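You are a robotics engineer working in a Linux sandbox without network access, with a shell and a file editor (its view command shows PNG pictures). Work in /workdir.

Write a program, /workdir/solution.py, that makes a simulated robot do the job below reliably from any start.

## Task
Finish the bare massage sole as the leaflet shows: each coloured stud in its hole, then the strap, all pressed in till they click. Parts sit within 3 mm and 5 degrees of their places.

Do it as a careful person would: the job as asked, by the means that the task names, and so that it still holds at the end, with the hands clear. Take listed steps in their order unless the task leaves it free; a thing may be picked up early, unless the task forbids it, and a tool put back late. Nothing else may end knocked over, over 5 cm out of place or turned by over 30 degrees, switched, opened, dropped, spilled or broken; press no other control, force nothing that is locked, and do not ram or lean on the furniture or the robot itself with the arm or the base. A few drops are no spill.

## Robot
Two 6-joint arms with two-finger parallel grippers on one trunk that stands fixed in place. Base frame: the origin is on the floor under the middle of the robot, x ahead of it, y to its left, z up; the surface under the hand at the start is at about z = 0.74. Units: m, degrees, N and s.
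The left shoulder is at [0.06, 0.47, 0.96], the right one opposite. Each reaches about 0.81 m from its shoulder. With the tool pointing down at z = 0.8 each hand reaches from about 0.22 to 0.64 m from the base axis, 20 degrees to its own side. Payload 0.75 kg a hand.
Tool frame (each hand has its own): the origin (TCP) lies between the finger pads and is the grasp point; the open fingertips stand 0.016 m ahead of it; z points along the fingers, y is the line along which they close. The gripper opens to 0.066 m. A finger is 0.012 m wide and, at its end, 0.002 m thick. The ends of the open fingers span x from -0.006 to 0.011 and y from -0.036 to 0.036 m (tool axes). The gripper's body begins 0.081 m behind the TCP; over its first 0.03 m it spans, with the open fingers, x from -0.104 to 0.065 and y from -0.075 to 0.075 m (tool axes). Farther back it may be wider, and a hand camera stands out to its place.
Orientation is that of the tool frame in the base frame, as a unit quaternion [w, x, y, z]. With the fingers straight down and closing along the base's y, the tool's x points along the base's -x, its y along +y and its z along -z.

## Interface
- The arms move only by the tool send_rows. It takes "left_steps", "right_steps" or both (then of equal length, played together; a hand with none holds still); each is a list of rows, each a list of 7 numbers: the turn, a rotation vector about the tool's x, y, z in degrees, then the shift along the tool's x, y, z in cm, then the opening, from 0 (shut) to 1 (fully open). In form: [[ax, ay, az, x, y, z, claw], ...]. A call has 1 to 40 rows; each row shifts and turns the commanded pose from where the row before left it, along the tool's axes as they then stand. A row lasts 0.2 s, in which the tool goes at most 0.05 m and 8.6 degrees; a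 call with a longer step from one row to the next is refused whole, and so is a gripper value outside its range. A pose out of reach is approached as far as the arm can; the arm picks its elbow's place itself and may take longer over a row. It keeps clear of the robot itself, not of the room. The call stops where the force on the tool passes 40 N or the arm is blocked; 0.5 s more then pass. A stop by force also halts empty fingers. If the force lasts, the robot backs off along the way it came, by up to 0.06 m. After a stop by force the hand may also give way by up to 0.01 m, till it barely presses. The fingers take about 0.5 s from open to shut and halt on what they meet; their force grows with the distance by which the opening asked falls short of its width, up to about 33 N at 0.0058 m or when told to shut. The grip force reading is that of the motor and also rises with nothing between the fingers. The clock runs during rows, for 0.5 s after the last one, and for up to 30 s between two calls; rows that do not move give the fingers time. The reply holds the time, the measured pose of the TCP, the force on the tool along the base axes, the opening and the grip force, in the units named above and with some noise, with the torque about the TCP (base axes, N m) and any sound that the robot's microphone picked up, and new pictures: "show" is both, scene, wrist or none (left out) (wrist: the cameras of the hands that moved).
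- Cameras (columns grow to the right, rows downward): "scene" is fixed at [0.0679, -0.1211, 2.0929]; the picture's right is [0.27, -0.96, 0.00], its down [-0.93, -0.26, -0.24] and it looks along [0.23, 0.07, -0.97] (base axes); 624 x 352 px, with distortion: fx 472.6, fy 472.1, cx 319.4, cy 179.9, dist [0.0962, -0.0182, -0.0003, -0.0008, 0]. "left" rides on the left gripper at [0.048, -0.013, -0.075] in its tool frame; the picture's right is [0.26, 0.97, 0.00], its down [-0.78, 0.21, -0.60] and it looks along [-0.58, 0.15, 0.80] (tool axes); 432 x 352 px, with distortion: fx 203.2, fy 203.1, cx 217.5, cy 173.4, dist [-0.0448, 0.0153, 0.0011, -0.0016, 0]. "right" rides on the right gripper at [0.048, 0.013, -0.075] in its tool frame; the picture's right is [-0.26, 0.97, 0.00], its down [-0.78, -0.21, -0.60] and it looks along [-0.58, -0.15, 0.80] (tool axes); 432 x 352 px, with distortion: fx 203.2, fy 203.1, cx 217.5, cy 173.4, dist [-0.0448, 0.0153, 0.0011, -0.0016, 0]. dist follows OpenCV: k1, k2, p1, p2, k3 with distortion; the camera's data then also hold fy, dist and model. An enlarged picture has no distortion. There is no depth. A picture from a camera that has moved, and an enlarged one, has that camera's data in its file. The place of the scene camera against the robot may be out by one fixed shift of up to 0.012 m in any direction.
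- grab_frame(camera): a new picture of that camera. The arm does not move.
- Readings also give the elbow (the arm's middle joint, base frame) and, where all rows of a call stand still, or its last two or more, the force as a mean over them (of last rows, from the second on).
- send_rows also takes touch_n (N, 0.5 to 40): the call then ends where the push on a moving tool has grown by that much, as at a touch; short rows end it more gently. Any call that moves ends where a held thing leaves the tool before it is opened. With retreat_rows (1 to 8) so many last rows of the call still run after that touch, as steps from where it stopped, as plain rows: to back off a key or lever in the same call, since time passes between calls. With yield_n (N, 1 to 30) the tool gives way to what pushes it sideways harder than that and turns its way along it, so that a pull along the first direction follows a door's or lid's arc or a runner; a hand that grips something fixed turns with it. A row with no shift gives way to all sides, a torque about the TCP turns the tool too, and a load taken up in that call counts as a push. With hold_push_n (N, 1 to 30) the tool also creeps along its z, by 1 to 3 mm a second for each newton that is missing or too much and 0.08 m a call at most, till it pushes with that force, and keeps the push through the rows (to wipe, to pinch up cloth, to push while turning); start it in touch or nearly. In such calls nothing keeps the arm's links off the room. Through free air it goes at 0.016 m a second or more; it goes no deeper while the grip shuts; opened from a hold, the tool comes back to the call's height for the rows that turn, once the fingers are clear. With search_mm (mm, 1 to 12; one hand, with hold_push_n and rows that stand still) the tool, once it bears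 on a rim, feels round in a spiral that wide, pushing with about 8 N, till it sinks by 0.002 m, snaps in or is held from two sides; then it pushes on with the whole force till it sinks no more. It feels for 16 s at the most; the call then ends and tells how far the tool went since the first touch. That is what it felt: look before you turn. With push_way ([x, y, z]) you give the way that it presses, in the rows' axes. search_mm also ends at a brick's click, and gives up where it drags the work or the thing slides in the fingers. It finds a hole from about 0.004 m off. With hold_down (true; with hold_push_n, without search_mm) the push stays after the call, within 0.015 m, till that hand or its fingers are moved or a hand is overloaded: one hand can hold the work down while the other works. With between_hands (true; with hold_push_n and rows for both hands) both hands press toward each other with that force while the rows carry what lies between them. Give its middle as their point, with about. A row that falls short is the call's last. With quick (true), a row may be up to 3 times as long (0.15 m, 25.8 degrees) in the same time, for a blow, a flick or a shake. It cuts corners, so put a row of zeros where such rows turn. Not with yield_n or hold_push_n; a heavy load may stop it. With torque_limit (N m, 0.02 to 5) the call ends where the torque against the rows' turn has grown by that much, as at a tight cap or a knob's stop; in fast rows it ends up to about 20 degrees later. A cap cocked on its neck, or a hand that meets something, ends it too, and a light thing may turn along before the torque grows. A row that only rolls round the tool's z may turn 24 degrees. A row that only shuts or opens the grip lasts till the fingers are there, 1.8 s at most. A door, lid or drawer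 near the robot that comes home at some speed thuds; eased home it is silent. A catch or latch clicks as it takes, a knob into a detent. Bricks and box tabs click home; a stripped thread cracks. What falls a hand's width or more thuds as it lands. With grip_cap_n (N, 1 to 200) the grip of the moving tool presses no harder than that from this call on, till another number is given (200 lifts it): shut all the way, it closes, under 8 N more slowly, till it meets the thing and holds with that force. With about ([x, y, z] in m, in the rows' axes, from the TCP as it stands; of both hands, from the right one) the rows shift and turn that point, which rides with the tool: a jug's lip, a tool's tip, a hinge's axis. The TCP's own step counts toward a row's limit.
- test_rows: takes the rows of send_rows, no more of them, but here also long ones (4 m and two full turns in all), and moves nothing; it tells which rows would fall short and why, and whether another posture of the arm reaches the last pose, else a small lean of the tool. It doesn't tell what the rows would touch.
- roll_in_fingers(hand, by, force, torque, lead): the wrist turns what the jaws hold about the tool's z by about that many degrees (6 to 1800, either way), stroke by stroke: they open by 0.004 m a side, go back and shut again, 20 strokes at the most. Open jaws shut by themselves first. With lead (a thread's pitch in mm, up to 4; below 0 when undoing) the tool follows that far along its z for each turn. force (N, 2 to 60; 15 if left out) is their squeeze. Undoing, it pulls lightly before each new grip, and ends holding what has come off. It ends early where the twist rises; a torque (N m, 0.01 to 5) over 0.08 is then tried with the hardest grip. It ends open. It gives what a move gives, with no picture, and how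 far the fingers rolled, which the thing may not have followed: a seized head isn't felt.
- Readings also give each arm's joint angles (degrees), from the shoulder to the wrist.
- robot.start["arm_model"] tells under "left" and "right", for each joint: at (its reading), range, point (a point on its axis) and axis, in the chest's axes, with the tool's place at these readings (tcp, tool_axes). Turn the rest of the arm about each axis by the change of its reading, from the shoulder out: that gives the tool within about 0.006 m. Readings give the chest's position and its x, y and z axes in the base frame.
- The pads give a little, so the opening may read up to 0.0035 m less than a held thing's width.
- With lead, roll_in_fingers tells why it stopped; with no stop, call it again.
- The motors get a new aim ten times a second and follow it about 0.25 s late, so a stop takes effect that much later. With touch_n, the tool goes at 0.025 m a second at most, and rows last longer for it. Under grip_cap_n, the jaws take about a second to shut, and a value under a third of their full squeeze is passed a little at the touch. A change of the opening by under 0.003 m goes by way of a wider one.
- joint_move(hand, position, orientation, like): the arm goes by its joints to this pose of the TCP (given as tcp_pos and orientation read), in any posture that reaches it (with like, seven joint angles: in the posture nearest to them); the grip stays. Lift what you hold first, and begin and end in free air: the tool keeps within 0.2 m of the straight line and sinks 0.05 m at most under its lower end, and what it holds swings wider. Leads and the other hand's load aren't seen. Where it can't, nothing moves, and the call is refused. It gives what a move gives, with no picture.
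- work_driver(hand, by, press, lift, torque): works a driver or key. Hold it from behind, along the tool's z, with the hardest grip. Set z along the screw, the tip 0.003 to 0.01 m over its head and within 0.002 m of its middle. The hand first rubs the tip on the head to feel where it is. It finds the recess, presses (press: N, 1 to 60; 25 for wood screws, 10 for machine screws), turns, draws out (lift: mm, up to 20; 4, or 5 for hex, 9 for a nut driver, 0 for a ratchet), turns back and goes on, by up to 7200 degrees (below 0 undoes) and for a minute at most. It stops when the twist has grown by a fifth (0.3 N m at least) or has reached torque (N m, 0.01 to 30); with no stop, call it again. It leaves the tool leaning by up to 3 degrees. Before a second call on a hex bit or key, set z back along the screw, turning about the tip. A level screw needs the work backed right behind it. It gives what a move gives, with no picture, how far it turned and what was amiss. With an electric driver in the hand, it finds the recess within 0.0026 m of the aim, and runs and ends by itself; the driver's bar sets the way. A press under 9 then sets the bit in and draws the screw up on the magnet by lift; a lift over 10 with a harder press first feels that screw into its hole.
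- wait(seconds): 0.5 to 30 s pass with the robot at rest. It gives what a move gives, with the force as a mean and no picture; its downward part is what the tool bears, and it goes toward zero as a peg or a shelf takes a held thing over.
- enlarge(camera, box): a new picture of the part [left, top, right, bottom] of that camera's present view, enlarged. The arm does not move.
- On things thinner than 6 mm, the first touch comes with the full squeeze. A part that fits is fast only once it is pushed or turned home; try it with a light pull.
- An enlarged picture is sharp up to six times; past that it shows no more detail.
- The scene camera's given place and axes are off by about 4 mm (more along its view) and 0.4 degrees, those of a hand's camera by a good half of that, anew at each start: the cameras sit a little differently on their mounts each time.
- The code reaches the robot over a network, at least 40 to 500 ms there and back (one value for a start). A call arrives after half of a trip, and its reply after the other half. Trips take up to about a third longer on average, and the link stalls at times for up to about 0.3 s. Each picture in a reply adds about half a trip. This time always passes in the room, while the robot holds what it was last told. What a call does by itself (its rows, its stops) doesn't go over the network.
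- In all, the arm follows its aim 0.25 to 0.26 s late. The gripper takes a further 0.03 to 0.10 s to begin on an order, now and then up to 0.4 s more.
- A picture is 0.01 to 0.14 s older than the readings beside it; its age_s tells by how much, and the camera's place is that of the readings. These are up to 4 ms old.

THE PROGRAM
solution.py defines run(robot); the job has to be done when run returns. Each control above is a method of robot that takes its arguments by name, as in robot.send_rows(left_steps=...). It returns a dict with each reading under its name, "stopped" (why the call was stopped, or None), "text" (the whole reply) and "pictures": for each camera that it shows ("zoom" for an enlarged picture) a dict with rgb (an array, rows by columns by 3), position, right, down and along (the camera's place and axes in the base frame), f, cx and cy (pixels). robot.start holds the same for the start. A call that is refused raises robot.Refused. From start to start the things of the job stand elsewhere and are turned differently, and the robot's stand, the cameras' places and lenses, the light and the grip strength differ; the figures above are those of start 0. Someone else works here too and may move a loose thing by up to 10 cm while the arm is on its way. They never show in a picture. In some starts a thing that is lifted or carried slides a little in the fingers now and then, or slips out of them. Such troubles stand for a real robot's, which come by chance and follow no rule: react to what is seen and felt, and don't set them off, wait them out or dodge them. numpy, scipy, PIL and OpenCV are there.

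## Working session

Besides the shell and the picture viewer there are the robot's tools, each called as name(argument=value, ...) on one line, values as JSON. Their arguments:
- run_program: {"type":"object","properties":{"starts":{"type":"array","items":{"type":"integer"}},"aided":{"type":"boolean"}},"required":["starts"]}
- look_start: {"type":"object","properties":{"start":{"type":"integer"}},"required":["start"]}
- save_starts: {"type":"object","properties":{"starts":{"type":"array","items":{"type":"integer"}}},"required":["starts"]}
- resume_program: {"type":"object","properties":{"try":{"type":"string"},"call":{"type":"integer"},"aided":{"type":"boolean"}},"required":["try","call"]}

Start 0 reads:
time_s: 0.0
left_tcp_pos: [0.363, 0.2082, 1.0062]
left_orientation: [-0.004, 0.001, 1.0, 0.004]
left_ft_force: [-0.6, 0.0, 0.9]
left_moment: [-0.02, -0.03, 0.0]
left_width: 0.066
left_grasp_force: 0.1
left_joint angles: [40.9, 9.0, 0.0, 88.9, 0.0, 82.9, 40.7]
left_elbow: [0.1401, 0.4011, 1.247]
right_tcp_pos: [0.3276, -0.1339, 1.0065]
right_orientation: [-0.003, -0.001, 1.0, -0.004]
right_ft_force: [0.4, 0.3, 0.8]
right_moment: [-0.04, 0.02, -0.01]
right_width: 0.066
right_grasp_force: 0.1
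right_joint angles: [51.5, 14.6, 0.0, 81.0, 0.0, 85.1, 51.3]
right_elbow: [0.143, -0.3661, 1.235]
chest position: [-0.0, 0.0001, 0.9599]
chest axes: [[1.0, 0.0, 0.0], [0.0, 1.0, 0.0], [0.0, 0.0, 1.0]]
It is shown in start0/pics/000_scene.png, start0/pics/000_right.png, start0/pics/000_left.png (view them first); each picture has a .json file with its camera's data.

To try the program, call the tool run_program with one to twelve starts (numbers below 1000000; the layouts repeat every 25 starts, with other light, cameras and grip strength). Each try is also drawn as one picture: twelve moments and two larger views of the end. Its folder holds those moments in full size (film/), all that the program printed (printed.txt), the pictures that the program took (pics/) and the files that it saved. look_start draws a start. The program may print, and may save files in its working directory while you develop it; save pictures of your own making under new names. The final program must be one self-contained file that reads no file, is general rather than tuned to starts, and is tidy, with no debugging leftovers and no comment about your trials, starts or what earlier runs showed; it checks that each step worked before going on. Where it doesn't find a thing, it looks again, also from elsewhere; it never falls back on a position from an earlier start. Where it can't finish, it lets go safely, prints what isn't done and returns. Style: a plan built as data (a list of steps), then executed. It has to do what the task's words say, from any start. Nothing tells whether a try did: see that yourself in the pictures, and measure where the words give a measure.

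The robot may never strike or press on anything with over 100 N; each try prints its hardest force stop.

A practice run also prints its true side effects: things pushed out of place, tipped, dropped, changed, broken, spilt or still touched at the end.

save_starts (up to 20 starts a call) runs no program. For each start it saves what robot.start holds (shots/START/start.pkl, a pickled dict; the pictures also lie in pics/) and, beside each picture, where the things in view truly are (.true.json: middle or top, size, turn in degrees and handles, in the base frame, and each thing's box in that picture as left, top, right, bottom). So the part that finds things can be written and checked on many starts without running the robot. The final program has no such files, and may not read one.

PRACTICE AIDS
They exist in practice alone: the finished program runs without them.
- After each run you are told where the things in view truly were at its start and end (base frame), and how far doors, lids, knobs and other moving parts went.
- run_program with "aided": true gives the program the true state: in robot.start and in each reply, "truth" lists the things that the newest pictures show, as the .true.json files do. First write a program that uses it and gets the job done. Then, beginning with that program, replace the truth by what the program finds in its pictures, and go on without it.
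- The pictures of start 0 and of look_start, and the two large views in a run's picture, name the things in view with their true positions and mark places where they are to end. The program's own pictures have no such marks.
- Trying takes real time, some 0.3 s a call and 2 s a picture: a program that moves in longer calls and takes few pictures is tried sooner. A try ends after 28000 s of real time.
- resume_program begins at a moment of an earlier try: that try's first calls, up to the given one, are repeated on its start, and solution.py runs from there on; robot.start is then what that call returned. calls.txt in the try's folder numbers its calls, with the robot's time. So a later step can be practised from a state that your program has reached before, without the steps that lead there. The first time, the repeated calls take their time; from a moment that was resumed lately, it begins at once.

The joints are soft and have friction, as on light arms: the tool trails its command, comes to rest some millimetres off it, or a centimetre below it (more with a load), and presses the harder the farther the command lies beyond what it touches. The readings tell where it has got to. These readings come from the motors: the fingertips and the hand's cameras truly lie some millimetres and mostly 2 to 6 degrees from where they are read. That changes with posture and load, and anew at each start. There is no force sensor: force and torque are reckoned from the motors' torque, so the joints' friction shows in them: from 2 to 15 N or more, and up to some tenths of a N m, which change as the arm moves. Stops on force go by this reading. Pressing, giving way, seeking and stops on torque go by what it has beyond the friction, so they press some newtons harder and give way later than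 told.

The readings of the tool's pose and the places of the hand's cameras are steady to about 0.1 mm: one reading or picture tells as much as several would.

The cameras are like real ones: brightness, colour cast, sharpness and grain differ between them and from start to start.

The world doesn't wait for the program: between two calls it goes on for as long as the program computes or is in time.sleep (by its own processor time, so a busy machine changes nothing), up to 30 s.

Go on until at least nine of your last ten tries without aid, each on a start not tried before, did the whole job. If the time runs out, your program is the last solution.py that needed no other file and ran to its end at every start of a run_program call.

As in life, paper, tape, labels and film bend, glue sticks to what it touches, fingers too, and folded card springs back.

```bash
cd /workdir; ls -laR . | head -50; cat start0/pics/*.json; nproc; free -g; python3 -c "import cv2, scipy, numpy; print(cv2.__version__, scipy.__version__, numpy.__version__)"
```

```text
.:
total 16
drwxr-xr-x  4 agent agent 4096 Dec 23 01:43 .
drwxr-xr-x 22 root  root  4096 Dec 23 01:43 ..
drwxr-xr-x  2 agent agent 4096 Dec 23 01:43 pics
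drwxr-xr-x  3 agent agent 4096 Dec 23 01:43 start0

./pics:
total 8
drwxr-xr-x 2 agent agent 4096 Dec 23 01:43 .
drwxr-xr-x 4 agent agent 4096 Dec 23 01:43 ..

./start0:
total 12
drwxr-xr-x 3 agent agent 4096 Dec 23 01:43 .
drwxr-xr-x 4 agent agent 4096 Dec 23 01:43 ..
drwxr-xr-x 2 agent agent 4096 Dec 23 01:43 pics

./start0/pics:
total 728
drwxr-xr-x 2 agent agent   4096 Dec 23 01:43 .
drwxr-xr-x 3 agent agent   4096 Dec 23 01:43 ..
-rw-r--r-- 1 agent agent    275 Jan  1  1970 000_left.json
-rw-r--r-- 1 agent agent 189746 Jan  1  1970 000_left.png
-rw-r--r-- 1 agent agent    279 Jan  1  1970 000_right.json
-rw-r--r-- 1 agent agent 234153 Jan  1  1970 000_right.png
-rw-r--r-- 1 agent agent    279 Jan  1  1970 000_scene.json
-rw-r--r-- 1 agent agent 291514 Jan  1  1970 000_scene.png
{"position": [0.3154, 0.194, 1.0815], "right": [-0.255, 0.9669, 0.0104], "down": [0.7814, 0.1998, 0.5911], "along": [0.5695, 0.1588, -0.8065], "f": 203.2, "cx": 217.5, "cy": 173.4, "fy": 203.1, "dist": [-0.0448, 0.0153, 0.0011, -0.0016, 0], "model": "radial", "age_s": 0.043}{"position": [0.2801, -0.1213, 1.0817], "right": [0.2538, 0.9672, -0.0107], "down": [0.7797, -0.1981, 0.5939], "along": [0.5723, -0.1591, -0.8045], "f": 203.2, "cx": 217.5, "cy": 173.4, "fy": 203.1, "dist": [-0.0448, 0.0153, 0.0011, -0.0016, 0], "model": "radial", "age_s": 0.04}{"position": [0.0679, -0.1211, 2.0929], "right": [0.2718, -0.9623, 0.0], "down": [-0.9334, -0.2637, -0.2434], "along": [0.2343, 0.0662, -0.9699], "f": 472.6, "cx": 319.4, "cy": 179.9, "fy": 472.1, "dist": [0.0962, -0.0182, -0.0003, -0.0008, 0], "model": "radial", "age_s": 0.063}2
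               total        used        free      shared  buff/cache   available
Mem:               3           0           3           0           0           3
Swap:              0           0           0
4.12.0 1.16.1 2.3.5
```

View /workdir/start0/pics/000_scene.png

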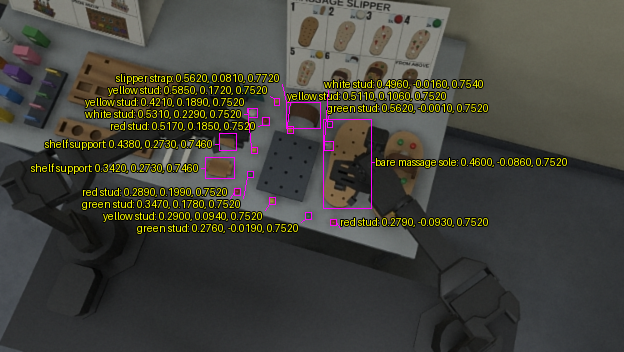

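View /workdir/start0/pics/000_right.png

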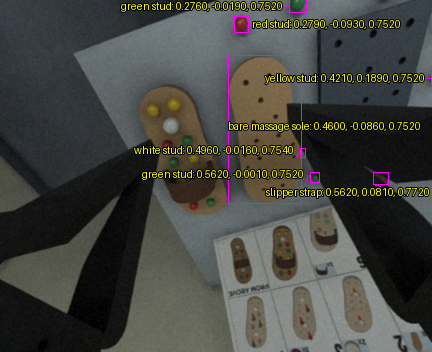

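View /workdir/start0/pics/000_left.png

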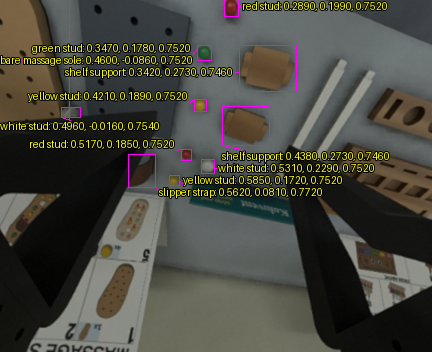

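save_starts(starts=[0,1,2,3,4,5,6,7,8,9,10,11,12,13,14,15,16,17,18,19])

```text
shots/0: start.pkl, pics/000_scene.true.json, pics/000_right.true.json, pics/000_left.true.json
shots/1: start.pkl, pics/000_scene.true.json, pics/000_right.true.json, pics/000_left.true.json
shots/2: start.pkl, pics/000_scene.true.json, pics/000_right.true.json, pics/000_left.true.json
shots/3: start.pkl, pics/000_scene.true.json, pics/000_right.true.json, pics/000_left.true.json
shots/4: start.pkl, pics/000_scene.true.json, pics/000_right.true.json, pics/000_left.true.json
shots/5: start.pkl, pics/000_scene.true.json, pics/000_right.true.json, pics/000_left.true.json
shots/6: start.pkl, pics/000_scene.true.json, pics/000_right.true.json, pics/000_left.true.json
shots/7: start.pkl, pics/000_scene.true.json, pics/000_right.true.json, pics/000_left.true.json
shots/8: start.pkl, pics/000_scene.true.json, pics/000_right.true.json, pics/000_left.true.json
shots/9: start.pkl, pics/000_scene.true.json, pics/000_right.true.json, pics/000_left.true.json
shots/10: start.pkl, pics/000_scene.true.json, pics/000_right.true.json, pics/000_left.true.json
shots/11: start.pkl, pics/000_scene.true.json, pics/000_right.true.json, pics/000_left.true.json
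shots/12: start.pkl, pics/000_scene.true.json, pics/000_right.true.json, pics/000_left.true.json
shots/13: start.pkl, pics/000_scene.true.json, pics/000_right.true.json, pics/000_left.true.json
shots/14: start.pkl, pics/000_scene.true.json, pics/000_right.true.json, pics/000_left.true.json
shots/15: start.pkl, pics/000_scene.true.json, pics/000_right.true.json, pics/000_left.true.json
shots/16: start.pkl, pics/000_scene.true.json, pics/000_right.true.json, pics/000_left.true.json
shots/17: start.pkl, pics/000_scene.true.json, pics/000_right.true.json, pics/000_left.true.json
shots/18: start.pkl, pics/000_scene.true.json, pics/000_right.true.json, pics/000_left.true.json
shots/19: start.pkl, pics/000_scene.true.json, pics/000_right.true.json, pics/000_left.true.json
```

look_start(start=1)

```text
time_s: 0.0
left_tcp_pos: [0.3227, 0.1459, 1.0039]
left_orientation: [-0.003, 0.0, 1.0, 0.004]
left_ft_force: [0.4, -0.4, -0.8]
left_moment: [0.02, 0.07, 0.01]
left_width: 0.066
left_grasp_force: 0.1
left_joint angles: [51.0, 12.3, 0.0, 84.7, 0.0, 83.7, 50.9]
left_elbow: [0.137, 0.375, 1.2401]
right_tcp_pos: [0.3535, -0.2235, 1.0774]
right_orientation: [-0.004, -0.001, 1.0, -0.004]
right_ft_force: [0.4, 0.7, 1.0]
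right_moment: [-0.01, -0.04, 0.02]
right_width: 0.066
right_grasp_force: 0.1
right_joint angles: [40.0, 5.2, 0.0, 80.3, 0.0, 95.2, 39.9]
right_elbow: [0.1261, -0.414, 1.2529]
chest position: [0.0, 0.0001, 0.9601]
chest axes: [[1.0, 0.0004, 0.0], [-0.0004, 1.0, 0.0], [0.0, 0.0, 1.0]]
pictures: runs/002_start1/pics/000_scene.png, runs/002_start1/pics/000_right.png, runs/002_start1/pics/000_left.png
```

```bash
cd /workdir; ls -R shots/0 runs; cat shots/0/pics/000_scene.true.json; echo; python3 -c "
import pickle
d=pickle.load(open('shots/0/start.pkl','rb'))
for k,v in d.items():
    if k=='pictures':
        for c,p in v.items(): print(c,{a:(b if a!='rgb' else b.shape) for a,b in p.items()})
    else: print(k,repr(v))
"
```

```text
runs:
002_start1

runs/002_start1:
pics

runs/002_start1/pics:
000_left.json
000_left.png
000_right.json
000_right.png
000_scene.json
000_scene.png

shots/0:
pics
start.pkl

shots/0/pics:
000_left.json
000_left.png
000_left.true.json
000_right.json
000_right.png
000_right.true.json
000_scene.json
000_scene.png
000_scene.true.json
{"time_s": 0.0, "things": [{"name": "bare massage sole", "centre": [0.46, -0.086, 0.752], "size": [0.113, 0.275, 0.024], "yaw": -90.0, "tilt": 0, "foot_top_z": [0.74, 0.764], "box": [323, 119, 371, 208]}, {"name": "red stud", "centre": [0.517, 0.185, 0.752], "size": [0.018, 0.018, 0.024], "yaw": 165.0, "tilt": 0, "foot_top_z": [0.74, 0.765], "box": [262, 117, 269, 125]}, {"name": "green stud", "centre": [0.347, 0.178, 0.752], "size": [0.018, 0.018, 0.024], "yaw": 133.0, "tilt": 0, "foot_top_z": [0.74, 0.764], "box": [247, 171, 253, 177]}, {"name": "white stud", "centre": [0.531, 0.229, 0.752], "size": [0.025, 0.025, 0.024], "yaw": 55.0, "tilt": 0, "foot_top_z": [0.74, 0.765], "box": [248, 108, 257, 117]}, {"name": "yellow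 stud", "centre": [0.29, 0.094, 0.752], "size": [0.018, 0.018, 0.024], "yaw": 128.0, "tilt": 0, "foot_top_z": [0.74, 0.764], "box": [269, 197, 275, 204]}, {"name": "red stud", "centre": [0.289, 0.199, 0.752], "size": [0.018, 0.018, 0.024], "yaw": 137.0, "tilt": 0, "foot_top_z": [0.74, 0.764], "box": [234, 188, 240, 195]}, {"name": "green stud", "centre": [0.562, -0.001, 0.752], "size": [0.018, 0.018, 0.024], "yaw": -5.0, "tilt": 0, "foot_top_z": [0.74, 0.764], "box": [327, 121, 332, 127]}, {"name": "yellow stud", "centre": [0.511, 0.106, 0.752], "size": [0.018, 0.018, 0.024], "yaw": -27.0, "tilt": 0, "foot_top_z": [0.74, 0.764], "box": [287, 126, 293, 133]}, {"name": "red stud", "centre": [0.279, -0.093, 0.752], "size": [0.018, 0.018, 0.024], "yaw": 22.0, "tilt": 0, "foot_top_z": [0.74, 0.764], "box": [330, 219, 336, 225]}, {"name": "green stud", "centre": [0.276, -0.019, 0.752], "size": [0.018, 0.018, 0.024], "yaw": -141.0, "tilt": 0, "foot_top_z": [0.74, 0.764], "box": [305, 212, 311, 219]}, {"name": "white stud", "centre": [0.496, -0.016, 0.754], "size": [0.025, 0.025, 0.024], "yaw": 143.0, "tilt": 112, "foot_top_z": [0.734, 0.774], "box": [324, 141, 333, 150]}, {"name": "yellow stud", "centre": [0.421, 0.189, 0.752], "size": [0.018, 0.018, 0.024], "yaw": 61.0, "tilt": 0, "foot_top_z": [0.74, 0.764], "box": [251, 147, 257, 153]}, {"name": "yellow stud", "centre": [0.585, 0.172, 0.752], "size": [0.018, 0.018, 0.024], "yaw": -76.0, "tilt": 0, "foot_top_z": [0.74, 0.764], "box": [274, 98, 279, 105]}, {"name": "slipper strap", "centre": [0.562, 0.081, 0.772], "size": [0.095, 0.044, 0.065], "yaw": -89.0, "tilt": 0, "foot_top_z": [0.74, 0.805], "box": [286, 102, 320, 128]}, {"name": "shelf support", "centre": [0.342, 0.273, 0.746], "size": [0.012, 0.052, 0.077], "yaw": 95.0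, "tilt": 90, "foot_top_z": [0.74, 0.752], "box": [205, 157, 234, 178]}, {"name": "shelf support", "centre": [0.438, 0.273, 0.746], "size": [0.012, 0.052, 0.077], "yaw": 86.0, "tilt": 90, "foot_top_z": [0.74, 0.752], "box": [219, 133, 236, 150]}]}
stopped None
text 'time_s: 0.0\nleft_tcp_pos: [0.363, 0.2082, 1.0062]\nleft_orientation: [-0.004, 0.001, 1.0, 0.004]\nleft_ft_force: [-0.6, 0.0, 0.9]\nleft_moment: [-0.02, -0.03, 0.0]\nleft_width: 0.066\nleft_grasp_force: 0.1\nleft_joint angles: [40.9, 9.0, 0.0, 88.9, 0.0, 82.9, 40.7]\nleft_elbow: [0.1401, 0.4011, 1.247]\nright_tcp_pos: [0.3276, -0.1339, 1.0065]\nright_orientation: [-0.003, -0.001, 1.0, -0.004]\nright_ft_force: [0.4, 0.3, 0.8]\nright_moment: [-0.04, 0.02, -0.01]\nright_width: 0.066\nright_grasp_force: 0.1\nright_joint angles: [51.5, 14.6, 0.0, 81.0, 0.0, 85.1, 51.3]\nright_elbow: [0.143, -0.3661, 1.235]\nchest position: [-0.0, 0.0001, 0.9599]\nchest axes: [[1.0, 0.0, 0.0], [0.0, 1.0, 0.0], [0.0, 0.0, 1.0]]'
time_s 0.0
left_tcp_pos [0.363, 0.2082, 1.0062]
left_orientation [-0.004, 0.001, 1.0, 0.004]
left_ft_force [-0.6, 0.0, 0.9]
left_moment [-0.02, -0.03, 0.0]
left_width 0.066
left_grasp_force 0.1
left_joint angles [40.9, 9.0, 0.0, 88.9, 0.0, 82.9, 40.7]
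left_elbow [0.1401, 0.4011, 1.247]
right_tcp_pos [0.3276, -0.1339, 1.0065]
right_orientation [-0.003, -0.001, 1.0, -0.004]
right_ft_force [0.4, 0.3, 0.8]
right_moment [-0.04, 0.02, -0.01]
right_width 0.066
right_grasp_force 0.1
right_joint angles [51.5, 14.6, 0.0, 81.0, 0.0, 85.1, 51.3]
right_elbow [0.143, -0.3661, 1.235]
chest position [-0.0, 0.0001, 0.9599]
chest axes [[1.0, 0.0, 0.0], [0.0, 1.0, 0.0], [0.0, 0.0, 1.0]]
scene {'position': array([ 0.0679, -0.1211,  2.0929]), 'right': array([ 0.2718, -0.9623,  0.    ]), 'down': array([-0.9334, -0.2637, -0.2434]), 'along': array([ 0.2343,  0.0662, -0.9699]), 'f': 472.6, 'cx': 319.4, 'cy': 179.9, 'fy': 472.1, 'dist': array([ 0.0962, -0.0182, -0.0003, -0.0008,  0.    ]), 'model': 'radial', 'age_s': 0.063, 'rgb': (352, 624, 3)}
right {'position': array([ 0.2801, -0.1213,  1.0817]), 'right': array([ 0.2538,  0.9672, -0.0107]), 'down': array([ 0.7797, -0.1981,  0.5939]), 'along': array([ 0.5723, -0.1591, -0.8045]), 'f': 203.2, 'cx': 217.5, 'cy': 173.4, 'fy': 203.1, 'dist': array([-0.0448,  0.0153,  0.0011, -0.0016,  0.    ]), 'model': 'radial', 'age_s': 0.04, 'rgb': (352, 432, 3)}
left {'position': array([0.3154, 0.194 , 1.0815]), 'right': array([-0.255 ,  0.9669,  0.0104]), 'down': array([0.7814, 0.1998, 0.5911]), 'along': array([ 0.5695,  0.1588, -0.8065]), 'f': 203.2, 'cx': 217.5, 'cy': 173.4, 'fy': 203.1, 'dist': array([-0.0448,  0.0153,  0.0011, -0.0016,  0.    ]), 'model': 'radial', 'age_s': 0.043, 'rgb': (352, 432, 3)}
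arm_model {'left': {'at': [40.87, 8.98, 0.0, 88.88, -0.01, 82.88, 40.74], 'range': [[-175.0, 175.0], [-104.0, 70.0], [0.0, 0.0], [2.0, 178.0], [-175.0, 175.0], [-105.0, 126.0], [-175.0, 175.0]], 'point': [[0.06, 0.47, -0.048], [0.06, 0.47, 0.0], [0.06, 0.47, 0.0], [0.1399, 0.4009, 0.287], [0.2897, 0.2712, 0.2596], [0.3646, 0.2064, 0.246], [0.3636, 0.2073, 0.1412]], 'axis': [[0.0, 0.0, -1.0], [0.6543, 0.7562, 0.0], [0.0, 0.0, 0.0], [0.6543, 0.7562, 0.0], [-0.7491, 0.6482, 0.1369], [0.6543, 0.7562, 0.0002], [0.0097, -0.0087, 0.9999]], 'slides': [False, False, False, False, False, False, False], 'tcp': [0.3628, 0.2081, 0.0462], 'tool_axes': [[-1.0, 0.0014, 0.0089], [0.0015, 1.0, 0.0087], [-0.0089, 0.0087, -0.9999]]}, 'right': {'at': [51.46, 14.6, 0.0, 80.98, -0.03, 85.08, 51.33], 'range': [[-175.0, 175.0], [-104.0, 70.0], [0.0, 0.0], [2.0, 178.0], [-175.0, 175.0], [-105.0, 126.0], [-175.0, 175.0]], 'point': [[0.06, -0.47, -0.0481], [0.06, -0.47, 0.0], [0.06, -0.47, 0.0], [0.143, -0.3658, 0.2753], [0.267, -0.2101, 0.2559], [0.329, -0.1322, 0.2461], [0.3283, -0.1332, 0.1414]], 'axis': [[0.0, 0.0, 1.0], [-0.7822, 0.623, 0.0], [0.0, 0.0, 0.0], [-0.7822, 0.623, 0.0], [0.6201, 0.7785, -0.0973], [-0.7822, 0.623, -0.0005], [-0.0068, -0.0093, -0.9999]], 'slides': [False, False, False, False, False, False, False], 'tcp': [0.3277, -0.1341, 0.0464], 'tool_axes': [[-1.0, -0.0016, 0.006], [-0.0016, 1.0, -0.0093], [-0.006, -0.0093, -0.9999]]}}
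```

```bash
cd /workdir; mkdir -p v; python3 -c "
import pickle,numpy as np,cv2
for g in range(0,20,4):
    ims=[]
    for i in range(g,g+4):
        d=pickle.load(open(f'shots/{i}/start.pkl','rb'))
        im=cv2.resize(d['pictures']['scene']['rgb'][:,:,::-1],None,fx=1.6,fy=1.6,interpolation=cv2.INTER_CUBIC)
        cv2.putText(im,str(i),(10,540),0,1,(0,255,255),2)
        ims.append(im)
    cv2.imwrite(f'v/sc{g}.png',np.vstack([np.hstack(ims[:2]),np.hstack(ims[2:])]))
"
```

```text
(no output)
```

View /workdir/v/sc0.png

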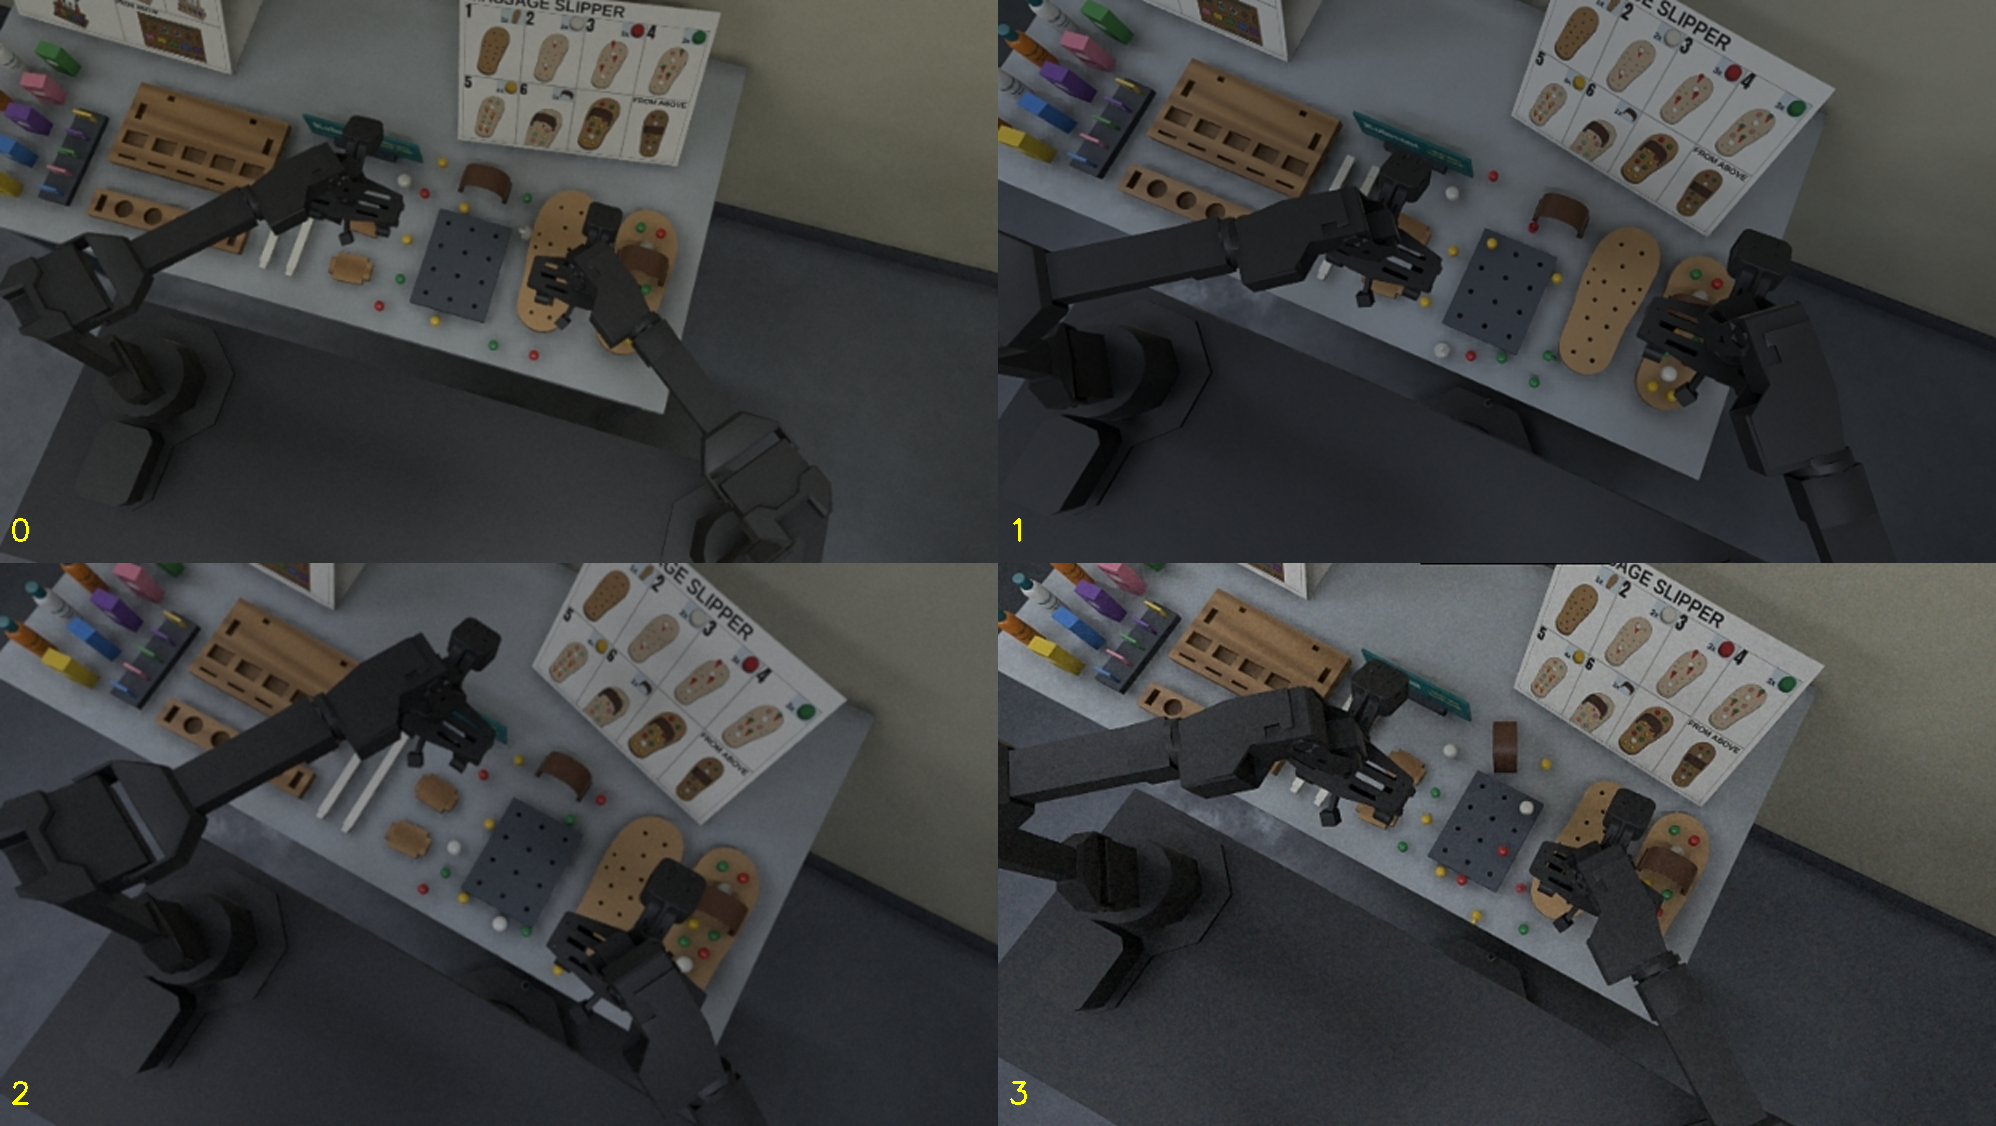

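save_starts(starts=[20,21,22,23,24,25,26,50])

```text
shots/20: start.pkl, pics/000_scene.true.json, pics/000_right.true.json, pics/000_left.true.json
shots/21: start.pkl, pics/000_scene.true.json, pics/000_right.true.json, pics/000_left.true.json
shots/22: start.pkl, pics/000_scene.true.json, pics/000_right.true.json, pics/000_left.true.json
shots/23: start.pkl, pics/000_scene.true.json, pics/000_right.true.json, pics/000_left.true.json
shots/24: start.pkl, pics/000_scene.true.json, pics/000_right.true.json, pics/000_left.true.json
shots/25: start.pkl, pics/000_scene.true.json, pics/000_right.true.json, pics/000_left.true.json
shots/26: start.pkl, pics/000_scene.true.json, pics/000_right.true.json, pics/000_left.true.json
shots/50: start.pkl, pics/000_scene.true.json, pics/000_right.true.json, pics/000_left.true.json
```

```bash
cd /workdir; cat > tab.py <<'E'
import json,sys
for i in map(int,sys.argv[1:]):
    seen={}
    for c in ('scene','left','right'):
        for t in json.load(open(f'shots/{i}/pics/000_{c}.true.json'))['things']:
            seen[(t['name'],tuple(t['centre']))]=t
    s=[]
    for t in seen.values():
        n=t['name']
        if 'stud' in n:
            s.append(f"{n[0]}({t['centre'][0]*1000:.0f},{t['centre'][1]*1000:.0f}"+(f",z{t['centre'][2]*1000:.0f}" if abs(t['centre'][2]-.752)>.0006 else '')+(f",T{t['tilt']}" if t['tilt'] else '')+")")
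    o=[(t['name'][-5:],t['centre'],t['yaw'],t['tilt']) for t in seen.values() if 'sole' in t['name'] or 'strap' in t['name']]
    print(i,len(s),o);print('   ',' '.join(s))
E
python3 tab.py $(seq 0 26) 50
```

```text
0 12 [(' sole', [0.46, -0.086, 0.752], -90.0, 0), ('strap', [0.562, 0.081, 0.772], -89.0, 0)]
    r(517,185) g(347,178) w(531,229) y(290,94) r(289,199) g(562,-1) y(511,106) r(279,-93) g(276,-19) w(496,-16,z754,T112) y(421,189) y(585,172)
1 12 [(' sole', [0.462, -0.147, 0.752], -92.0, 0), ('strap', [0.567, -0.017, 0.772], -88.0, 0)]
    r(280,30) g(281,-85) w(270,80,T166) y(474,76,z756) r(592,125) g(332,-93,z749,T90) y(462,-53) r(534,22,T160) g(297,-19) w(533,179) y(334,140) y(435,134)
2 12 [(' sole', [0.45, -0.042, 0.752], -93.0, 0), ('strap', [0.571, 0.14, 0.772], -93.0, 0)]
    r(279,254) g(322,235) w(368,244) y(434,212) r(567,63) g(510,93) y(273,-10) r(506,266) g(302,66) w(292,111) y(561,224) y(299,186)
3 12 [(' sole', [0.454, -0.092, 0.752], 91.0, 0), ('strap', [0.56, 0.125, 0.772], -152.0, 0)]
    r(339,-26,T161) g(305,196) w(505,212) y(297,114) r(383,33,z756) g(421,196) y(369,184) r(302,73) g(278,-65) w(474,34,z756) y(257,20,z749,T90) y(567,43)
4 12 [(' sole', [0.46, -0.236, 0.752], -90.0, 0), ('strap', [0.581, -0.022, 0.772], -133.0, 0)]
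    r(282,-3) g(565,-114) w(302,40) y(474,-24,z756) r(295,-194) g(286,-138) y(502,61) r(432,-154) g(352,-153) w(474,-116,z756) y(434,56) y(381,45)
5 12 [(' sole', [0.46, -0.145, 0.752], -90.0, 0), ('strap', [0.596, 0.0, 0.772], -91.0, 0)]
    r(342,-51) g(261,-141) w(279,97) y(513,-31) r(284,-57) g(344,136) y(655,136) r(547,188) g(287,-197) w(274,17) y(556,78) y(382,143)
6 12 [(' sole', [0.46, -0.136, 0.752], -90.0, 0), ('strap', [0.553, 0.05, 0.772], -50.0, 0)]
    r(374,156,z749,T90) g(283,87) w(293,-59) y(288,156) r(414,175,T160) g(352,147) y(275,41) r(560,-43) g(273,-19,T161) w(532,171) y(280,-146) y(619,154)
7 12 [(' sole', [0.481, -0.138, 0.752], -89.0, 0), ('strap', [0.584, 0.063, 0.772], -102.0, 0)]
    r(381,143) g(277,-49) w(304,-99) y(287,1) r(321,-55) g(540,139) y(570,-54) r(280,149) g(506,143) w(635,165) y(285,112) y(401,-74,T160)
8 12 [(' sole', [0.51, -0.182, 0.752], -90.0, 0), ('strap', [0.626, 0.018, 0.772], -167.0, 0)]
    r(321,-86) g(458,101) w(315,45,T166) y(307,81) r(336,-30) g(335,-163) y(576,89) r(576,-63) g(525,83) w(633,-69) y(344,101) y(388,101)
9 12 [(' sole', [0.465, -0.243, 0.752], -89.0, 0), ('strap', [0.575, -0.059, 0.772], -104.0, 0)]
    r(271,-61) g(515,-159) w(433,48) y(468,-173,T160) r(269,-159) g(561,-150) y(332,9) r(502,44) g(340,52) w(274,-227) y(273,-100) y(570,29)
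10 12 [(' sole', [0.46, -0.136, 0.752], -90.0, 0), ('strap', [0.55, 0.085, 0.772], 99.0, 0)]
    r(303,115) g(327,156) w(382,77,z756) y(410,152) r(283,-100) g(536,-20) y(285,67) r(360,-54) g(441,110) w(282,7) y(522,165) y(577,-23)
11 12 [(' sole', [0.42, -0.037, 0.752], -91.0, 0), ('strap', [0.584, 0.116, 0.772], -88.0, 0)]
    r(524,245) g(508,161) w(269,164) y(368,50) r(503,294) g(569,224) y(509,80) r(426,29,T153) g(287,245) w(373,244,T166) y(527,113) y(280,56)
12 12 [(' sole', [0.46, -0.186, 0.752], -90.0, 0), ('strap', [0.549, -0.016, 0.772], 52.0, 0)]
    r(525,126) g(265,-160) w(550,-99) y(463,68) r(298,82) g(364,89) y(270,-23,T160) r(358,-101) g(585,79) w(410,68) y(275,-116) y(536,80)
13 12 [(' sole', [0.46, -0.136, 0.752], -90.0, 0), ('strap', [0.568, 0.059, 0.772], 96.0, 0)]
    r(314,153) g(565,-46) w(501,189) y(419,134) r(604,-26) g(286,-95) y(278,112) r(471,133,T160) g(356,134) w(429,-51,z750,T47) y(524,-39) y(276,-3)
14 12 [(' sole', [0.487, -0.091, 0.752], -89.0, 0), ('strap', [0.58, 0.097, 0.772], -87.0, 0)]
    r(538,66,T161) g(418,-2) w(293,-55) y(302,77) r(470,-30,T160) g(286,157) y(365,197) r(302,-101) g(460,203) w(599,20) y(541,209) y(469,162)
15 12 [(' sole', [0.462, -0.047, 0.752], -91.0, 0), ('strap', [0.542, 0.097, 0.772], -81.0, 0)]
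    r(326,49) g(484,212) w(349,240) y(606,191) r(497,302) g(612,74) y(270,144) r(277,35) g(551,229) w(278,234) y(379,50) y(467,45)
16 12 [(' sole', [0.51, -0.235, 0.752], -90.0, 0), ('strap', [0.623, -0.008, 0.772], 54.0, 0)]
    r(577,94) g(537,25) w(346,-106) y(412,-152) r(346,39) g(341,-152) y(584,-87) r(324,-47) g(496,40) w(425,39) y(329,-237) y(640,-98)
17 12 [(' sole', [0.556, -0.183, 0.752], -89.0, 0), ('strap', [0.658, 0.026, 0.772], -106.0, 0)]
    r(351,48) g(572,-48) w(570,123) y(625,-61) r(327,98) g(327,-5) y(393,65) r(387,-19,z756) g(577,64) w(480,62,z750,T47) y(344,-126) y(434,91)
18 12 [(' sole', [0.532, -0.095, 0.752], -90.0, 0), ('strap', [0.62, 0.032, 0.772], 170.0, 0)]
    r(529,165) g(437,202) w(386,126,z756) y(325,187) r(350,-119) g(654,137) y(568,193) r(486,180) g(394,-49,z749,T90) w(593,131) y(478,125,z756) y(324,84,T160)
19 12 [(' sole', [0.421, -0.093, 0.752], -88.0, 0), ('strap', [0.56, 0.141, 0.772], 103.0, 0)]
    r(407,198) g(518,229) w(316,200) y(474,126,z756) r(560,-4) g(510,44) y(278,70) r(474,34,z756) g(354,-24,T160) w(263,127) y(607,9) y(275,16)
20 12 [(' sole', [0.476, -0.036, 0.752], -90.0, 0), ('strap', [0.588, 0.152, 0.772], -85.0, 0)]
    r(275,166) g(346,49) w(538,66,T166) y(296,-39) r(470,254) g(332,230) y(526,192) r(474,130,z756) g(283,27) w(516,258) y(415,49) y(428,246)
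21 12 [(' sole', [0.513, -0.201, 0.752], -90.0, 0), ('strap', [0.623, -0.053, 0.772], -109.0, 0)]
    r(411,-101) g(332,-189) w(422,91) y(560,27) r(629,38) g(574,143) y(376,91) r(474,105) g(588,-64,T160) w(337,-15) y(331,-127) y(332,66)
22 12 [(' sole', [0.494, -0.241, 0.752], -89.0, 0), ('strap', [0.63, -0.077, 0.772], 144.0, 0)]
    r(600,3) g(437,11) w(319,37) y(335,-57) r(413,-177,T160) g(458,-149) y(320,-9,T160) r(444,51) g(506,34) w(599,64) y(529,-172,T140) y(337,-115)
23 12 [(' sole', [0.501, -0.19, 0.752], -88.0, 0), ('strap', [0.633, 0.011, 0.772], -77.0, 0)]
    r(331,109) g(551,128) w(347,-30) y(645,-72) r(371,73) g(491,64) y(332,16) r(560,3) g(421,103) w(503,-101,z750,T47) y(342,-79) y(328,-234)
24 12 [(' sole', [0.442, -0.144, 0.752], -90.0, 0), ('strap', [0.572, 0.017, 0.772], -87.0, 0)]
    r(275,-92) g(397,135) w(292,52) y(284,-38) r(281,146) g(455,135) y(277,1) r(505,142) g(590,-59) w(474,-16,z756) y(547,-60) y(430,-54)
25 12 [(' sole', [0.46, -0.086, 0.752], -90.0, 0), ('strap', [0.562, 0.081, 0.772], -89.0, 0)]
    r(517,185) g(347,178) w(531,229) y(290,94) r(289,199) g(562,-1) y(511,106) r(279,-93) g(276,-19) w(496,-16,z754,T112) y(421,189) y(585,172)
26 12 [(' sole', [0.462, -0.147, 0.752], -92.0, 0), ('strap', [0.567, -0.017, 0.772], -88.0, 0)]
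    r(280,30) g(281,-85) w(270,80,T166) y(474,76,z756) r(592,125) g(332,-93,z749,T90) y(462,-53) r(534,21,T160) g(297,-19) w(533,179) y(334,140) y(435,134)
50 12 [(' sole', [0.46, -0.086, 0.752], -90.0, 0), ('strap', [0.562, 0.081, 0.772], -89.0, 0)]
    r(517,185) g(347,178) w(531,229) y(290,94) r(289,199) g(562,-1) y(511,106) r(279,-93) g(276,-19) w(496,-16,z754,T112) y(421,189) y(585,172)
```

```bash
cd /workdir; cat > solution.py <<'E'
import numpy as np, pickle
def run(robot):
    s=robot.start
    # lift both hands and swing them outward
    r=robot.send_rows(left_steps=[[0,0,0,0.5,2.5,-0.5,1]]*12,right_steps=[[0,0,0,0.5,-2.5,-0.5,1]]*12,show='both')
    print(r['text'])
    print(r.keys())
    p=r['pictures']['scene']
    def proj(X):
        d=np.array(X)-p['position']; z=d@p['along']
        return p['cx']+p['f']*(d@p['right'])/z, p['cy']+p['f']*(d@p['down'])/z
    out=[]
    T=r['truth']
    print(T)
    T=T['things'] if isinstance(T,dict) else T
    sole=[t for t in T if 'sole' in t['name']][0]['centre']
    for off,w in (((0,0,0),60),((0,-.13,0),60),((0,.17,0),52),((.12,.17,0),52),((.27,-0.06,0.08),100),((.22,-0.14,0.05),52),((.22,0.04,0.05),52),((.3,-0.14,0.13),52),((.3,0.04,0.13),52)):
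        u,v=proj(np.array(sole)+off)
        h=w
        z=robot.enlarge(camera='scene',box=[int(u-w),max(0,int(v-h)),int(u+w),int(v+h)])
        print(z['text'],{k:(v if k!='rgb' else v.shape) for k,v in z['pictures']['zoom'].items()})
E
```

```text
(no output)
```

run_program(starts=[1], aided=true)

```text
start 1: the program ran to its end; ended at 6 s after 10 calls; force stops 0; side effects: none; picture: runs/004_start1/film.png
truly, at the start (base frame, m): bare massage sole middle [0.462, -0.147, 0.752], turned -92.0 degrees; red stud middle [0.28, 0.03, 0.752], turned -87.0 degrees; green stud middle [0.281, -0.085, 0.752], turned 33.0 degrees; white stud middle [0.27, 0.08, 0.752], turned 154.0 degrees; yellow stud middle [0.474, 0.076, 0.756], turned -90.0 degrees; red stud middle [0.592, 0.125, 0.752], turned 133.0 degrees; green stud middle [0.332, -0.093, 0.749], turned -180.0 degrees; yellow stud middle [0.462, -0.053, 0.752], turned 49.0 degrees; red stud middle [0.534, 0.022, 0.752], turned -104.0 degrees; green stud middle [0.297, -0.019, 0.752], turned 18.0 degrees; white stud middle [0.533, 0.179, 0.752], turned 25.0 degrees; yellow stud middle [0.334, 0.14, 0.752], turned 25.0 degrees; yellow stud middle [0.435, 0.134, 0.752], turned -6.0 degrees; slipper strap middle [0.567, -0.017, 0.772], turned -88.0 degrees; shelf support middle [0.342, 0.223, 0.746], turned 95.0 degrees; shelf support middle [0.438, 0.223, 0.746], turned 86.0 degrees
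truly, at the end (base frame, m): bare massage sole middle [0.462, -0.147, 0.752], turned -92.0 degrees; red stud middle [0.28, 0.03, 0.752], turned -87.0 degrees; green stud middle [0.281, -0.085, 0.752], turned 33.0 degrees; white stud middle [0.27, 0.08, 0.752], turned 154.0 degrees; yellow stud middle [0.474, 0.076, 0.756], turned -90.0 degrees; red stud middle [0.592, 0.125, 0.752], turned 133.0 degrees; green stud middle [0.332, -0.093, 0.749], turned -180.0 degrees; yellow stud middle [0.462, -0.053, 0.752], turned 49.0 degrees; red stud middle [0.534, 0.022, 0.752], turned -104.0 degrees; green stud middle [0.297, -0.019, 0.752], turned 18.0 degrees; white stud middle [0.533, 0.179, 0.752], turned 25.0 degrees; yellow stud middle [0.334, 0.14, 0.752], turned 25.0 degrees; yellow stud middle [0.435, 0.134, 0.752], turned -6.0 degrees; slipper strap middle [0.567, -0.017, 0.772], turned -88.0 degrees; bottle shelf middle [0.335, 0.565, 0.749], turned -89.0 degrees; header post middle [0.412, 0.375, 0.747], turned -90.0 degrees
.9, 'cy': 157.3, 'age_s': 0.109, 'rgb': (350, 624, 3)}
2.93 times; it has an f, cx and cy of its own {'position': array([ 0.2269, -0.0721,  1.7162]), 'right': array([ 0.3902, -0.9207,  0.    ]), 'down': array([-0.9005, -0.3816, -0.2086]), 'along': array([ 0.1921,  0.0814, -0.978 ]), 'f': 1027.5, 'cx': 21.5, 'cy': 104.9, 'age_s': 0.102, 'rgb': (350, 624, 3)}
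3.37 times; it has an f, cx and cy of its own {'position': array([ 0.2269, -0.0721,  1.7162]), 'right': array([ 0.3902, -0.9207,  0.    ]), 'down': array([-0.9005, -0.3816, -0.2086]), 'along': array([ 0.1921,  0.0814, -0.978 ]), 'f': 1182.9, 'cx': 309.8, 'cy': 231.7, 'age_s': 0.096, 'rgb': (350, 624, 3)}
3.39 times; it has an f, cx and cy of its own {'position': array([ 0.2269, -0.0721,  1.7162]), 'right': array([ 0.3902, -0.9207,  0.    ]), 'down': array([-0.9005, -0.3816, -0.2086]), 'along': array([ 0.1921,  0.0814, -0.978 ]), 'f': 1189.3, 'cx': 255.9, 'cy': 356.4, 'age_s': 0.089, 'rgb': (350, 624, 3)}
1.80 times; it has an f, cx and cy of its own {'position': array([ 0.2269, -0.0721,  1.7162]), 'right': array([ 0.3902, -0.9207,  0.    ]), 'down': array([-0.9005, -0.3816, -0.2086]), 'along': array([ 0.1921,  0.0814, -0.978 ]), 'f': 629.6, 'cx': 106.9, 'cy': 315.8, 'age_s': 0.073, 'rgb': (350, 624, 3)}
3.41 times; it has an f, cx and cy of its own {'position': array([ 0.2269, -0.0721,  1.7162]), 'right': array([ 0.3902, -0.9207,  0.    ]), 'down': array([-0.9005, -0.3816, -0.2086]), 'along': array([ 0.1921,  0.0814, -0.978 ]), 'f': 1194.0, 'cx': -141.0, 'cy': 342.9, 'age_s': 0.123, 'rgb': (350, 624, 3)}
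3.41 times; it has an f, cx and cy of its own {'position': array([ 0.2269, -0.0721,  1.7162]), 'right': array([ 0.3902, -0.9207,  0.    ]), 'down': array([-0.9005, -0.3816, -0.2086]), 'along': array([ 0.1921,  0.0814, -0.978 ]), 'f': 1194.0, 'cx': 60.5, 'cy': 423.9, 'age_s': 0.106, 'rgb': (350, 624, 3)}
3.43 times; it has an f, cx and cy of its own {'position': array([ 0.2269, -0.0721,  1.7162]), 'right': array([ 0.3902, -0.9207,  0.    ]), 'down': array([-0.9005, -0.3816, -0.2086]), 'along': array([ 0.1921,  0.0814, -0.978 ]), 'f': 1201.5, 'cx': -214.2, 'cy': 469.6, 'age_s': 0.099, 'rgb': (350, 624, 3)}
3.44 times; it has an f, cx and cy of its own {'position': array([ 0.2269, -0.0721,  1.7162]), 'right': array([ 0.3902, -0.9207,  0.    ]), 'down': array([-0.9005, -0.3816, -0.2086]), 'along': array([ 0.1921,  0.0814, -0.978 ]), 'f': 1206.3, 'cx': 2.0, 'cy': 556.2, 'age_s': 0.093, 'rgb': (350, 624, 3)}
```

```bash
cd /workdir; ls -R runs/004_start1 | head -80; head -c 3500 runs/004_start1/printed.txt; cat runs/004_start1/calls.txt; cd runs/004_start1/pics; python3 -c "
import cv2,glob,numpy as np
f=sorted(glob.glob('*zoom*.png'));print(f)
ims=[cv2.imread(x) for x in f]
cv2.imwrite('/workdir/v/a.png',np.vstack([np.hstack(ims[i:i+3]) for i in (0,3,6)]))
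"
```

```text
runs/004_start1:
calls.txt
film
film.png
pics
printed.txt
solution.py

runs/004_start1/film:
00_0s.png
01_0s.png
02_0s.png
03_3s.png
04_3s.png
05_3s.png
06_3s.png
07_3s.png
08_3s.png
09_6s.png
10_6s.png
11_6s.png

runs/004_start1/pics:
000_left.json
000_left.png
000_right.json
000_right.png
000_scene.json
000_scene.png
001_left.json
001_left.png
001_right.json
001_right.png
001_scene.json
001_scene.png
002_zoom.json
002_zoom.png
003_zoom.json
003_zoom.png
004_zoom.json
004_zoom.png
005_zoom.json
005_zoom.png
006_zoom.json
006_zoom.png
007_zoom.json
007_zoom.png
008_zoom.json
008_zoom.png
009_zoom.json
009_zoom.png
010_zoom.json
010_zoom.png
time_s: 3.0
left_tcp_pos: [0.2658, 0.4437, 1.0652]
left_orientation: [-0.004, 0.002, 1.0, -0.001]
left_ft_force: [10.8, -1.5, 4.4]
left_moment: [0.02, -0.38, 0.07]
left_width: 0.066
left_grasp_force: 0.0
left_joint angles: [7.2, -28.5, 0.0, 116.0, 0.2, 92.9, 6.9]
left_elbow: [-0.0299, 0.4811, 1.2519]
right_tcp_pos: [0.2961, -0.5227, 1.1338]
right_orientation: [-0.013, -0.001, 1.0, 0.006]
right_ft_force: [0.0, 0.4, -9.4]
right_moment: [-0.12, -0.45, -0.01]
right_width: 0.066
right_grasp_force: 0.0
right_joint angles: [-12.9, -19.5, 0.0, 95.8, 0.4, 105.3, -12.9]
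right_elbow: [0.0171, -0.46, 1.2631]
left joints allow a turn about the tool's z of: [180.0, -160.0]
right joints allow a turn about the tool's z of: [180.0, -160.0]
chest position: [0.0, 0.0001, 0.9601]
chest axes: [[1.0, 0.0, 0.0], [0.0, 1.0, 0.0], [0.0, 0.0, 1.0]]
dict_keys(['stopped', 'text', 'time_s', 'left_tcp_pos', 'left_orientation', 'left_ft_force', 'left_moment', 'left_width', 'left_grasp_force', 'left_joint angles', 'left_elbow', 'right_tcp_pos', 'right_orientation', 'right_ft_force', 'right_moment', 'right_width', 'right_grasp_force', 'right_joint angles', 'right_elbow', "left joints allow a turn about the tool's z of", "right joints allow a turn about the tool's z of", 'chest position', 'chest axes', 'truth', 'pictures'])
[{'name': 'bare massage sole', 'centre': [0.462, -0.147, 0.752], 'size': [0.113, 0.275, 0.024], 'yaw': -92.0, 'tilt': 0, 'foot_top_z': [0.74, 0.764]}, {'name': 'red stud', 'centre': [0.28, 0.03, 0.752], 'size': [0.018, 0.018, 0.024], 'yaw': -87.0, 'tilt': 0, 'foot_top_z': [0.74, 0.765]}, {'name': 'green stud', 'centre': [0.281, -0.085, 0.752], 'size': [0.018, 0.018, 0.024], 'yaw': 33.0, 'tilt': 0, 'foot_top_z': [0.74, 0.764]}, {'name': 'white stud', 'centre': [0.27, 0.08, 0.752], 'size': [0.025, 0.025, 0.024], 'yaw': 154.0, 'tilt': 166, 'foot_top_z': [0.736, 0.768]}, {'name': 'yellow stud', 'centre': [0.474, 0.076, 0.756], 'size': [0.018, 0.018, 0.024], 'yaw': -90.0, 'tilt': 0, 'foot_top_z': [0.744, 0.768]}, {'name': 'red stud', 'centre': [0.592, 0.125, 0.752], 'size': [0.018, 0.018, 0.024], 'yaw': 133.0, 'tilt': 0, 'foot_top_z': [0.74, 0.764]}, {'name': 'green stud', 'centre': [0.332, -0.093, 0.749], 'size': [0.018, 0.018, 0.024], 'yaw': -180.0, 'tilt': 90, 'foot_top_z': [0.737, 0.761]}, {'name': 'yellow stud', 'centre': [0.462, -0.053, 0.752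], 'size': [0.018, 0.018, 0.024], 'yaw': 49.0, 'tilt': 0, 'foot_top_z': [0.74, 0.764]}, {'name': 'red stud', 'centre': [0.534, 0.022, 0.752], 'size': [0.018, 0.018, 0.024], 'yaw': -104.0, 'tilt': 160, 'foot_top_z': [0.737, 0.767]}, {'name': 'green stud', 'centre': [0.297, -0.019, 0.752], 'size': [0.018, 0.018, 0.024], 'yaw': 18.0, 'tilt': 0, 'foot_top_z': [0.74, 0.764]}, {'name': 'white stud', 'centre': [0.533, 0.179, 0.752], 'size': [0.025, 0.025, 0.024], 'yaw': 25.0, 'tilt': 0, 'foot_top_z': [0.74, 0.765]}, {'name': 'yellow stud', 'centre': [0.334, 0.14, 0.752], 'size': [0.018, 0.018, 0.024], 'yaw': 25.0, 'tilt': 0, 'foot_top_z': [0.74, 0.764]}, {'name': 'yellow stud', 'centre': [0.435, 0.134, 0.752], 'size': [0.018, 0.018, 0.024], 'yaw': -6.0, 'tilt': 0, 'foot_top_z': [0.74, 0.764]}, {'name': 'slipper strap', 'centre': [0.567, -0.017, 0.772], 'size': [0.095, 0.044, 0.065], 'yaw': -88.0, 'tilt': 0, 'foot_top_z': [0.74, 0.805]}, {'name': 'bottle shelf', 'centre': [0.335, 0.565, 0.749], 'size': [0.284, 0.052, 0.018], 'yaw': -89.0, 'tilt': 0, 'foot_top_z': [0.74, 0.758]}, {'name': 'header post', 'centre': [0.412,1 3.0 s send_rows
2 3.5 s enlarge
3 3.7 s enlarge
4 4.0 s enlarge
5 4.2 s enlarge
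6 4.5 s enlarge
7 4.7 s enlarge
8 5.0 s enlarge
9 5.2 s enlarge
10 5.5 s enlarge
['002_zoom.png', '003_zoom.png', '004_zoom.png', '005_zoom.png', '006_zoom.png', '007_zoom.png', '008_zoom.png', '009_zoom.png', '010_zoom.png']
```

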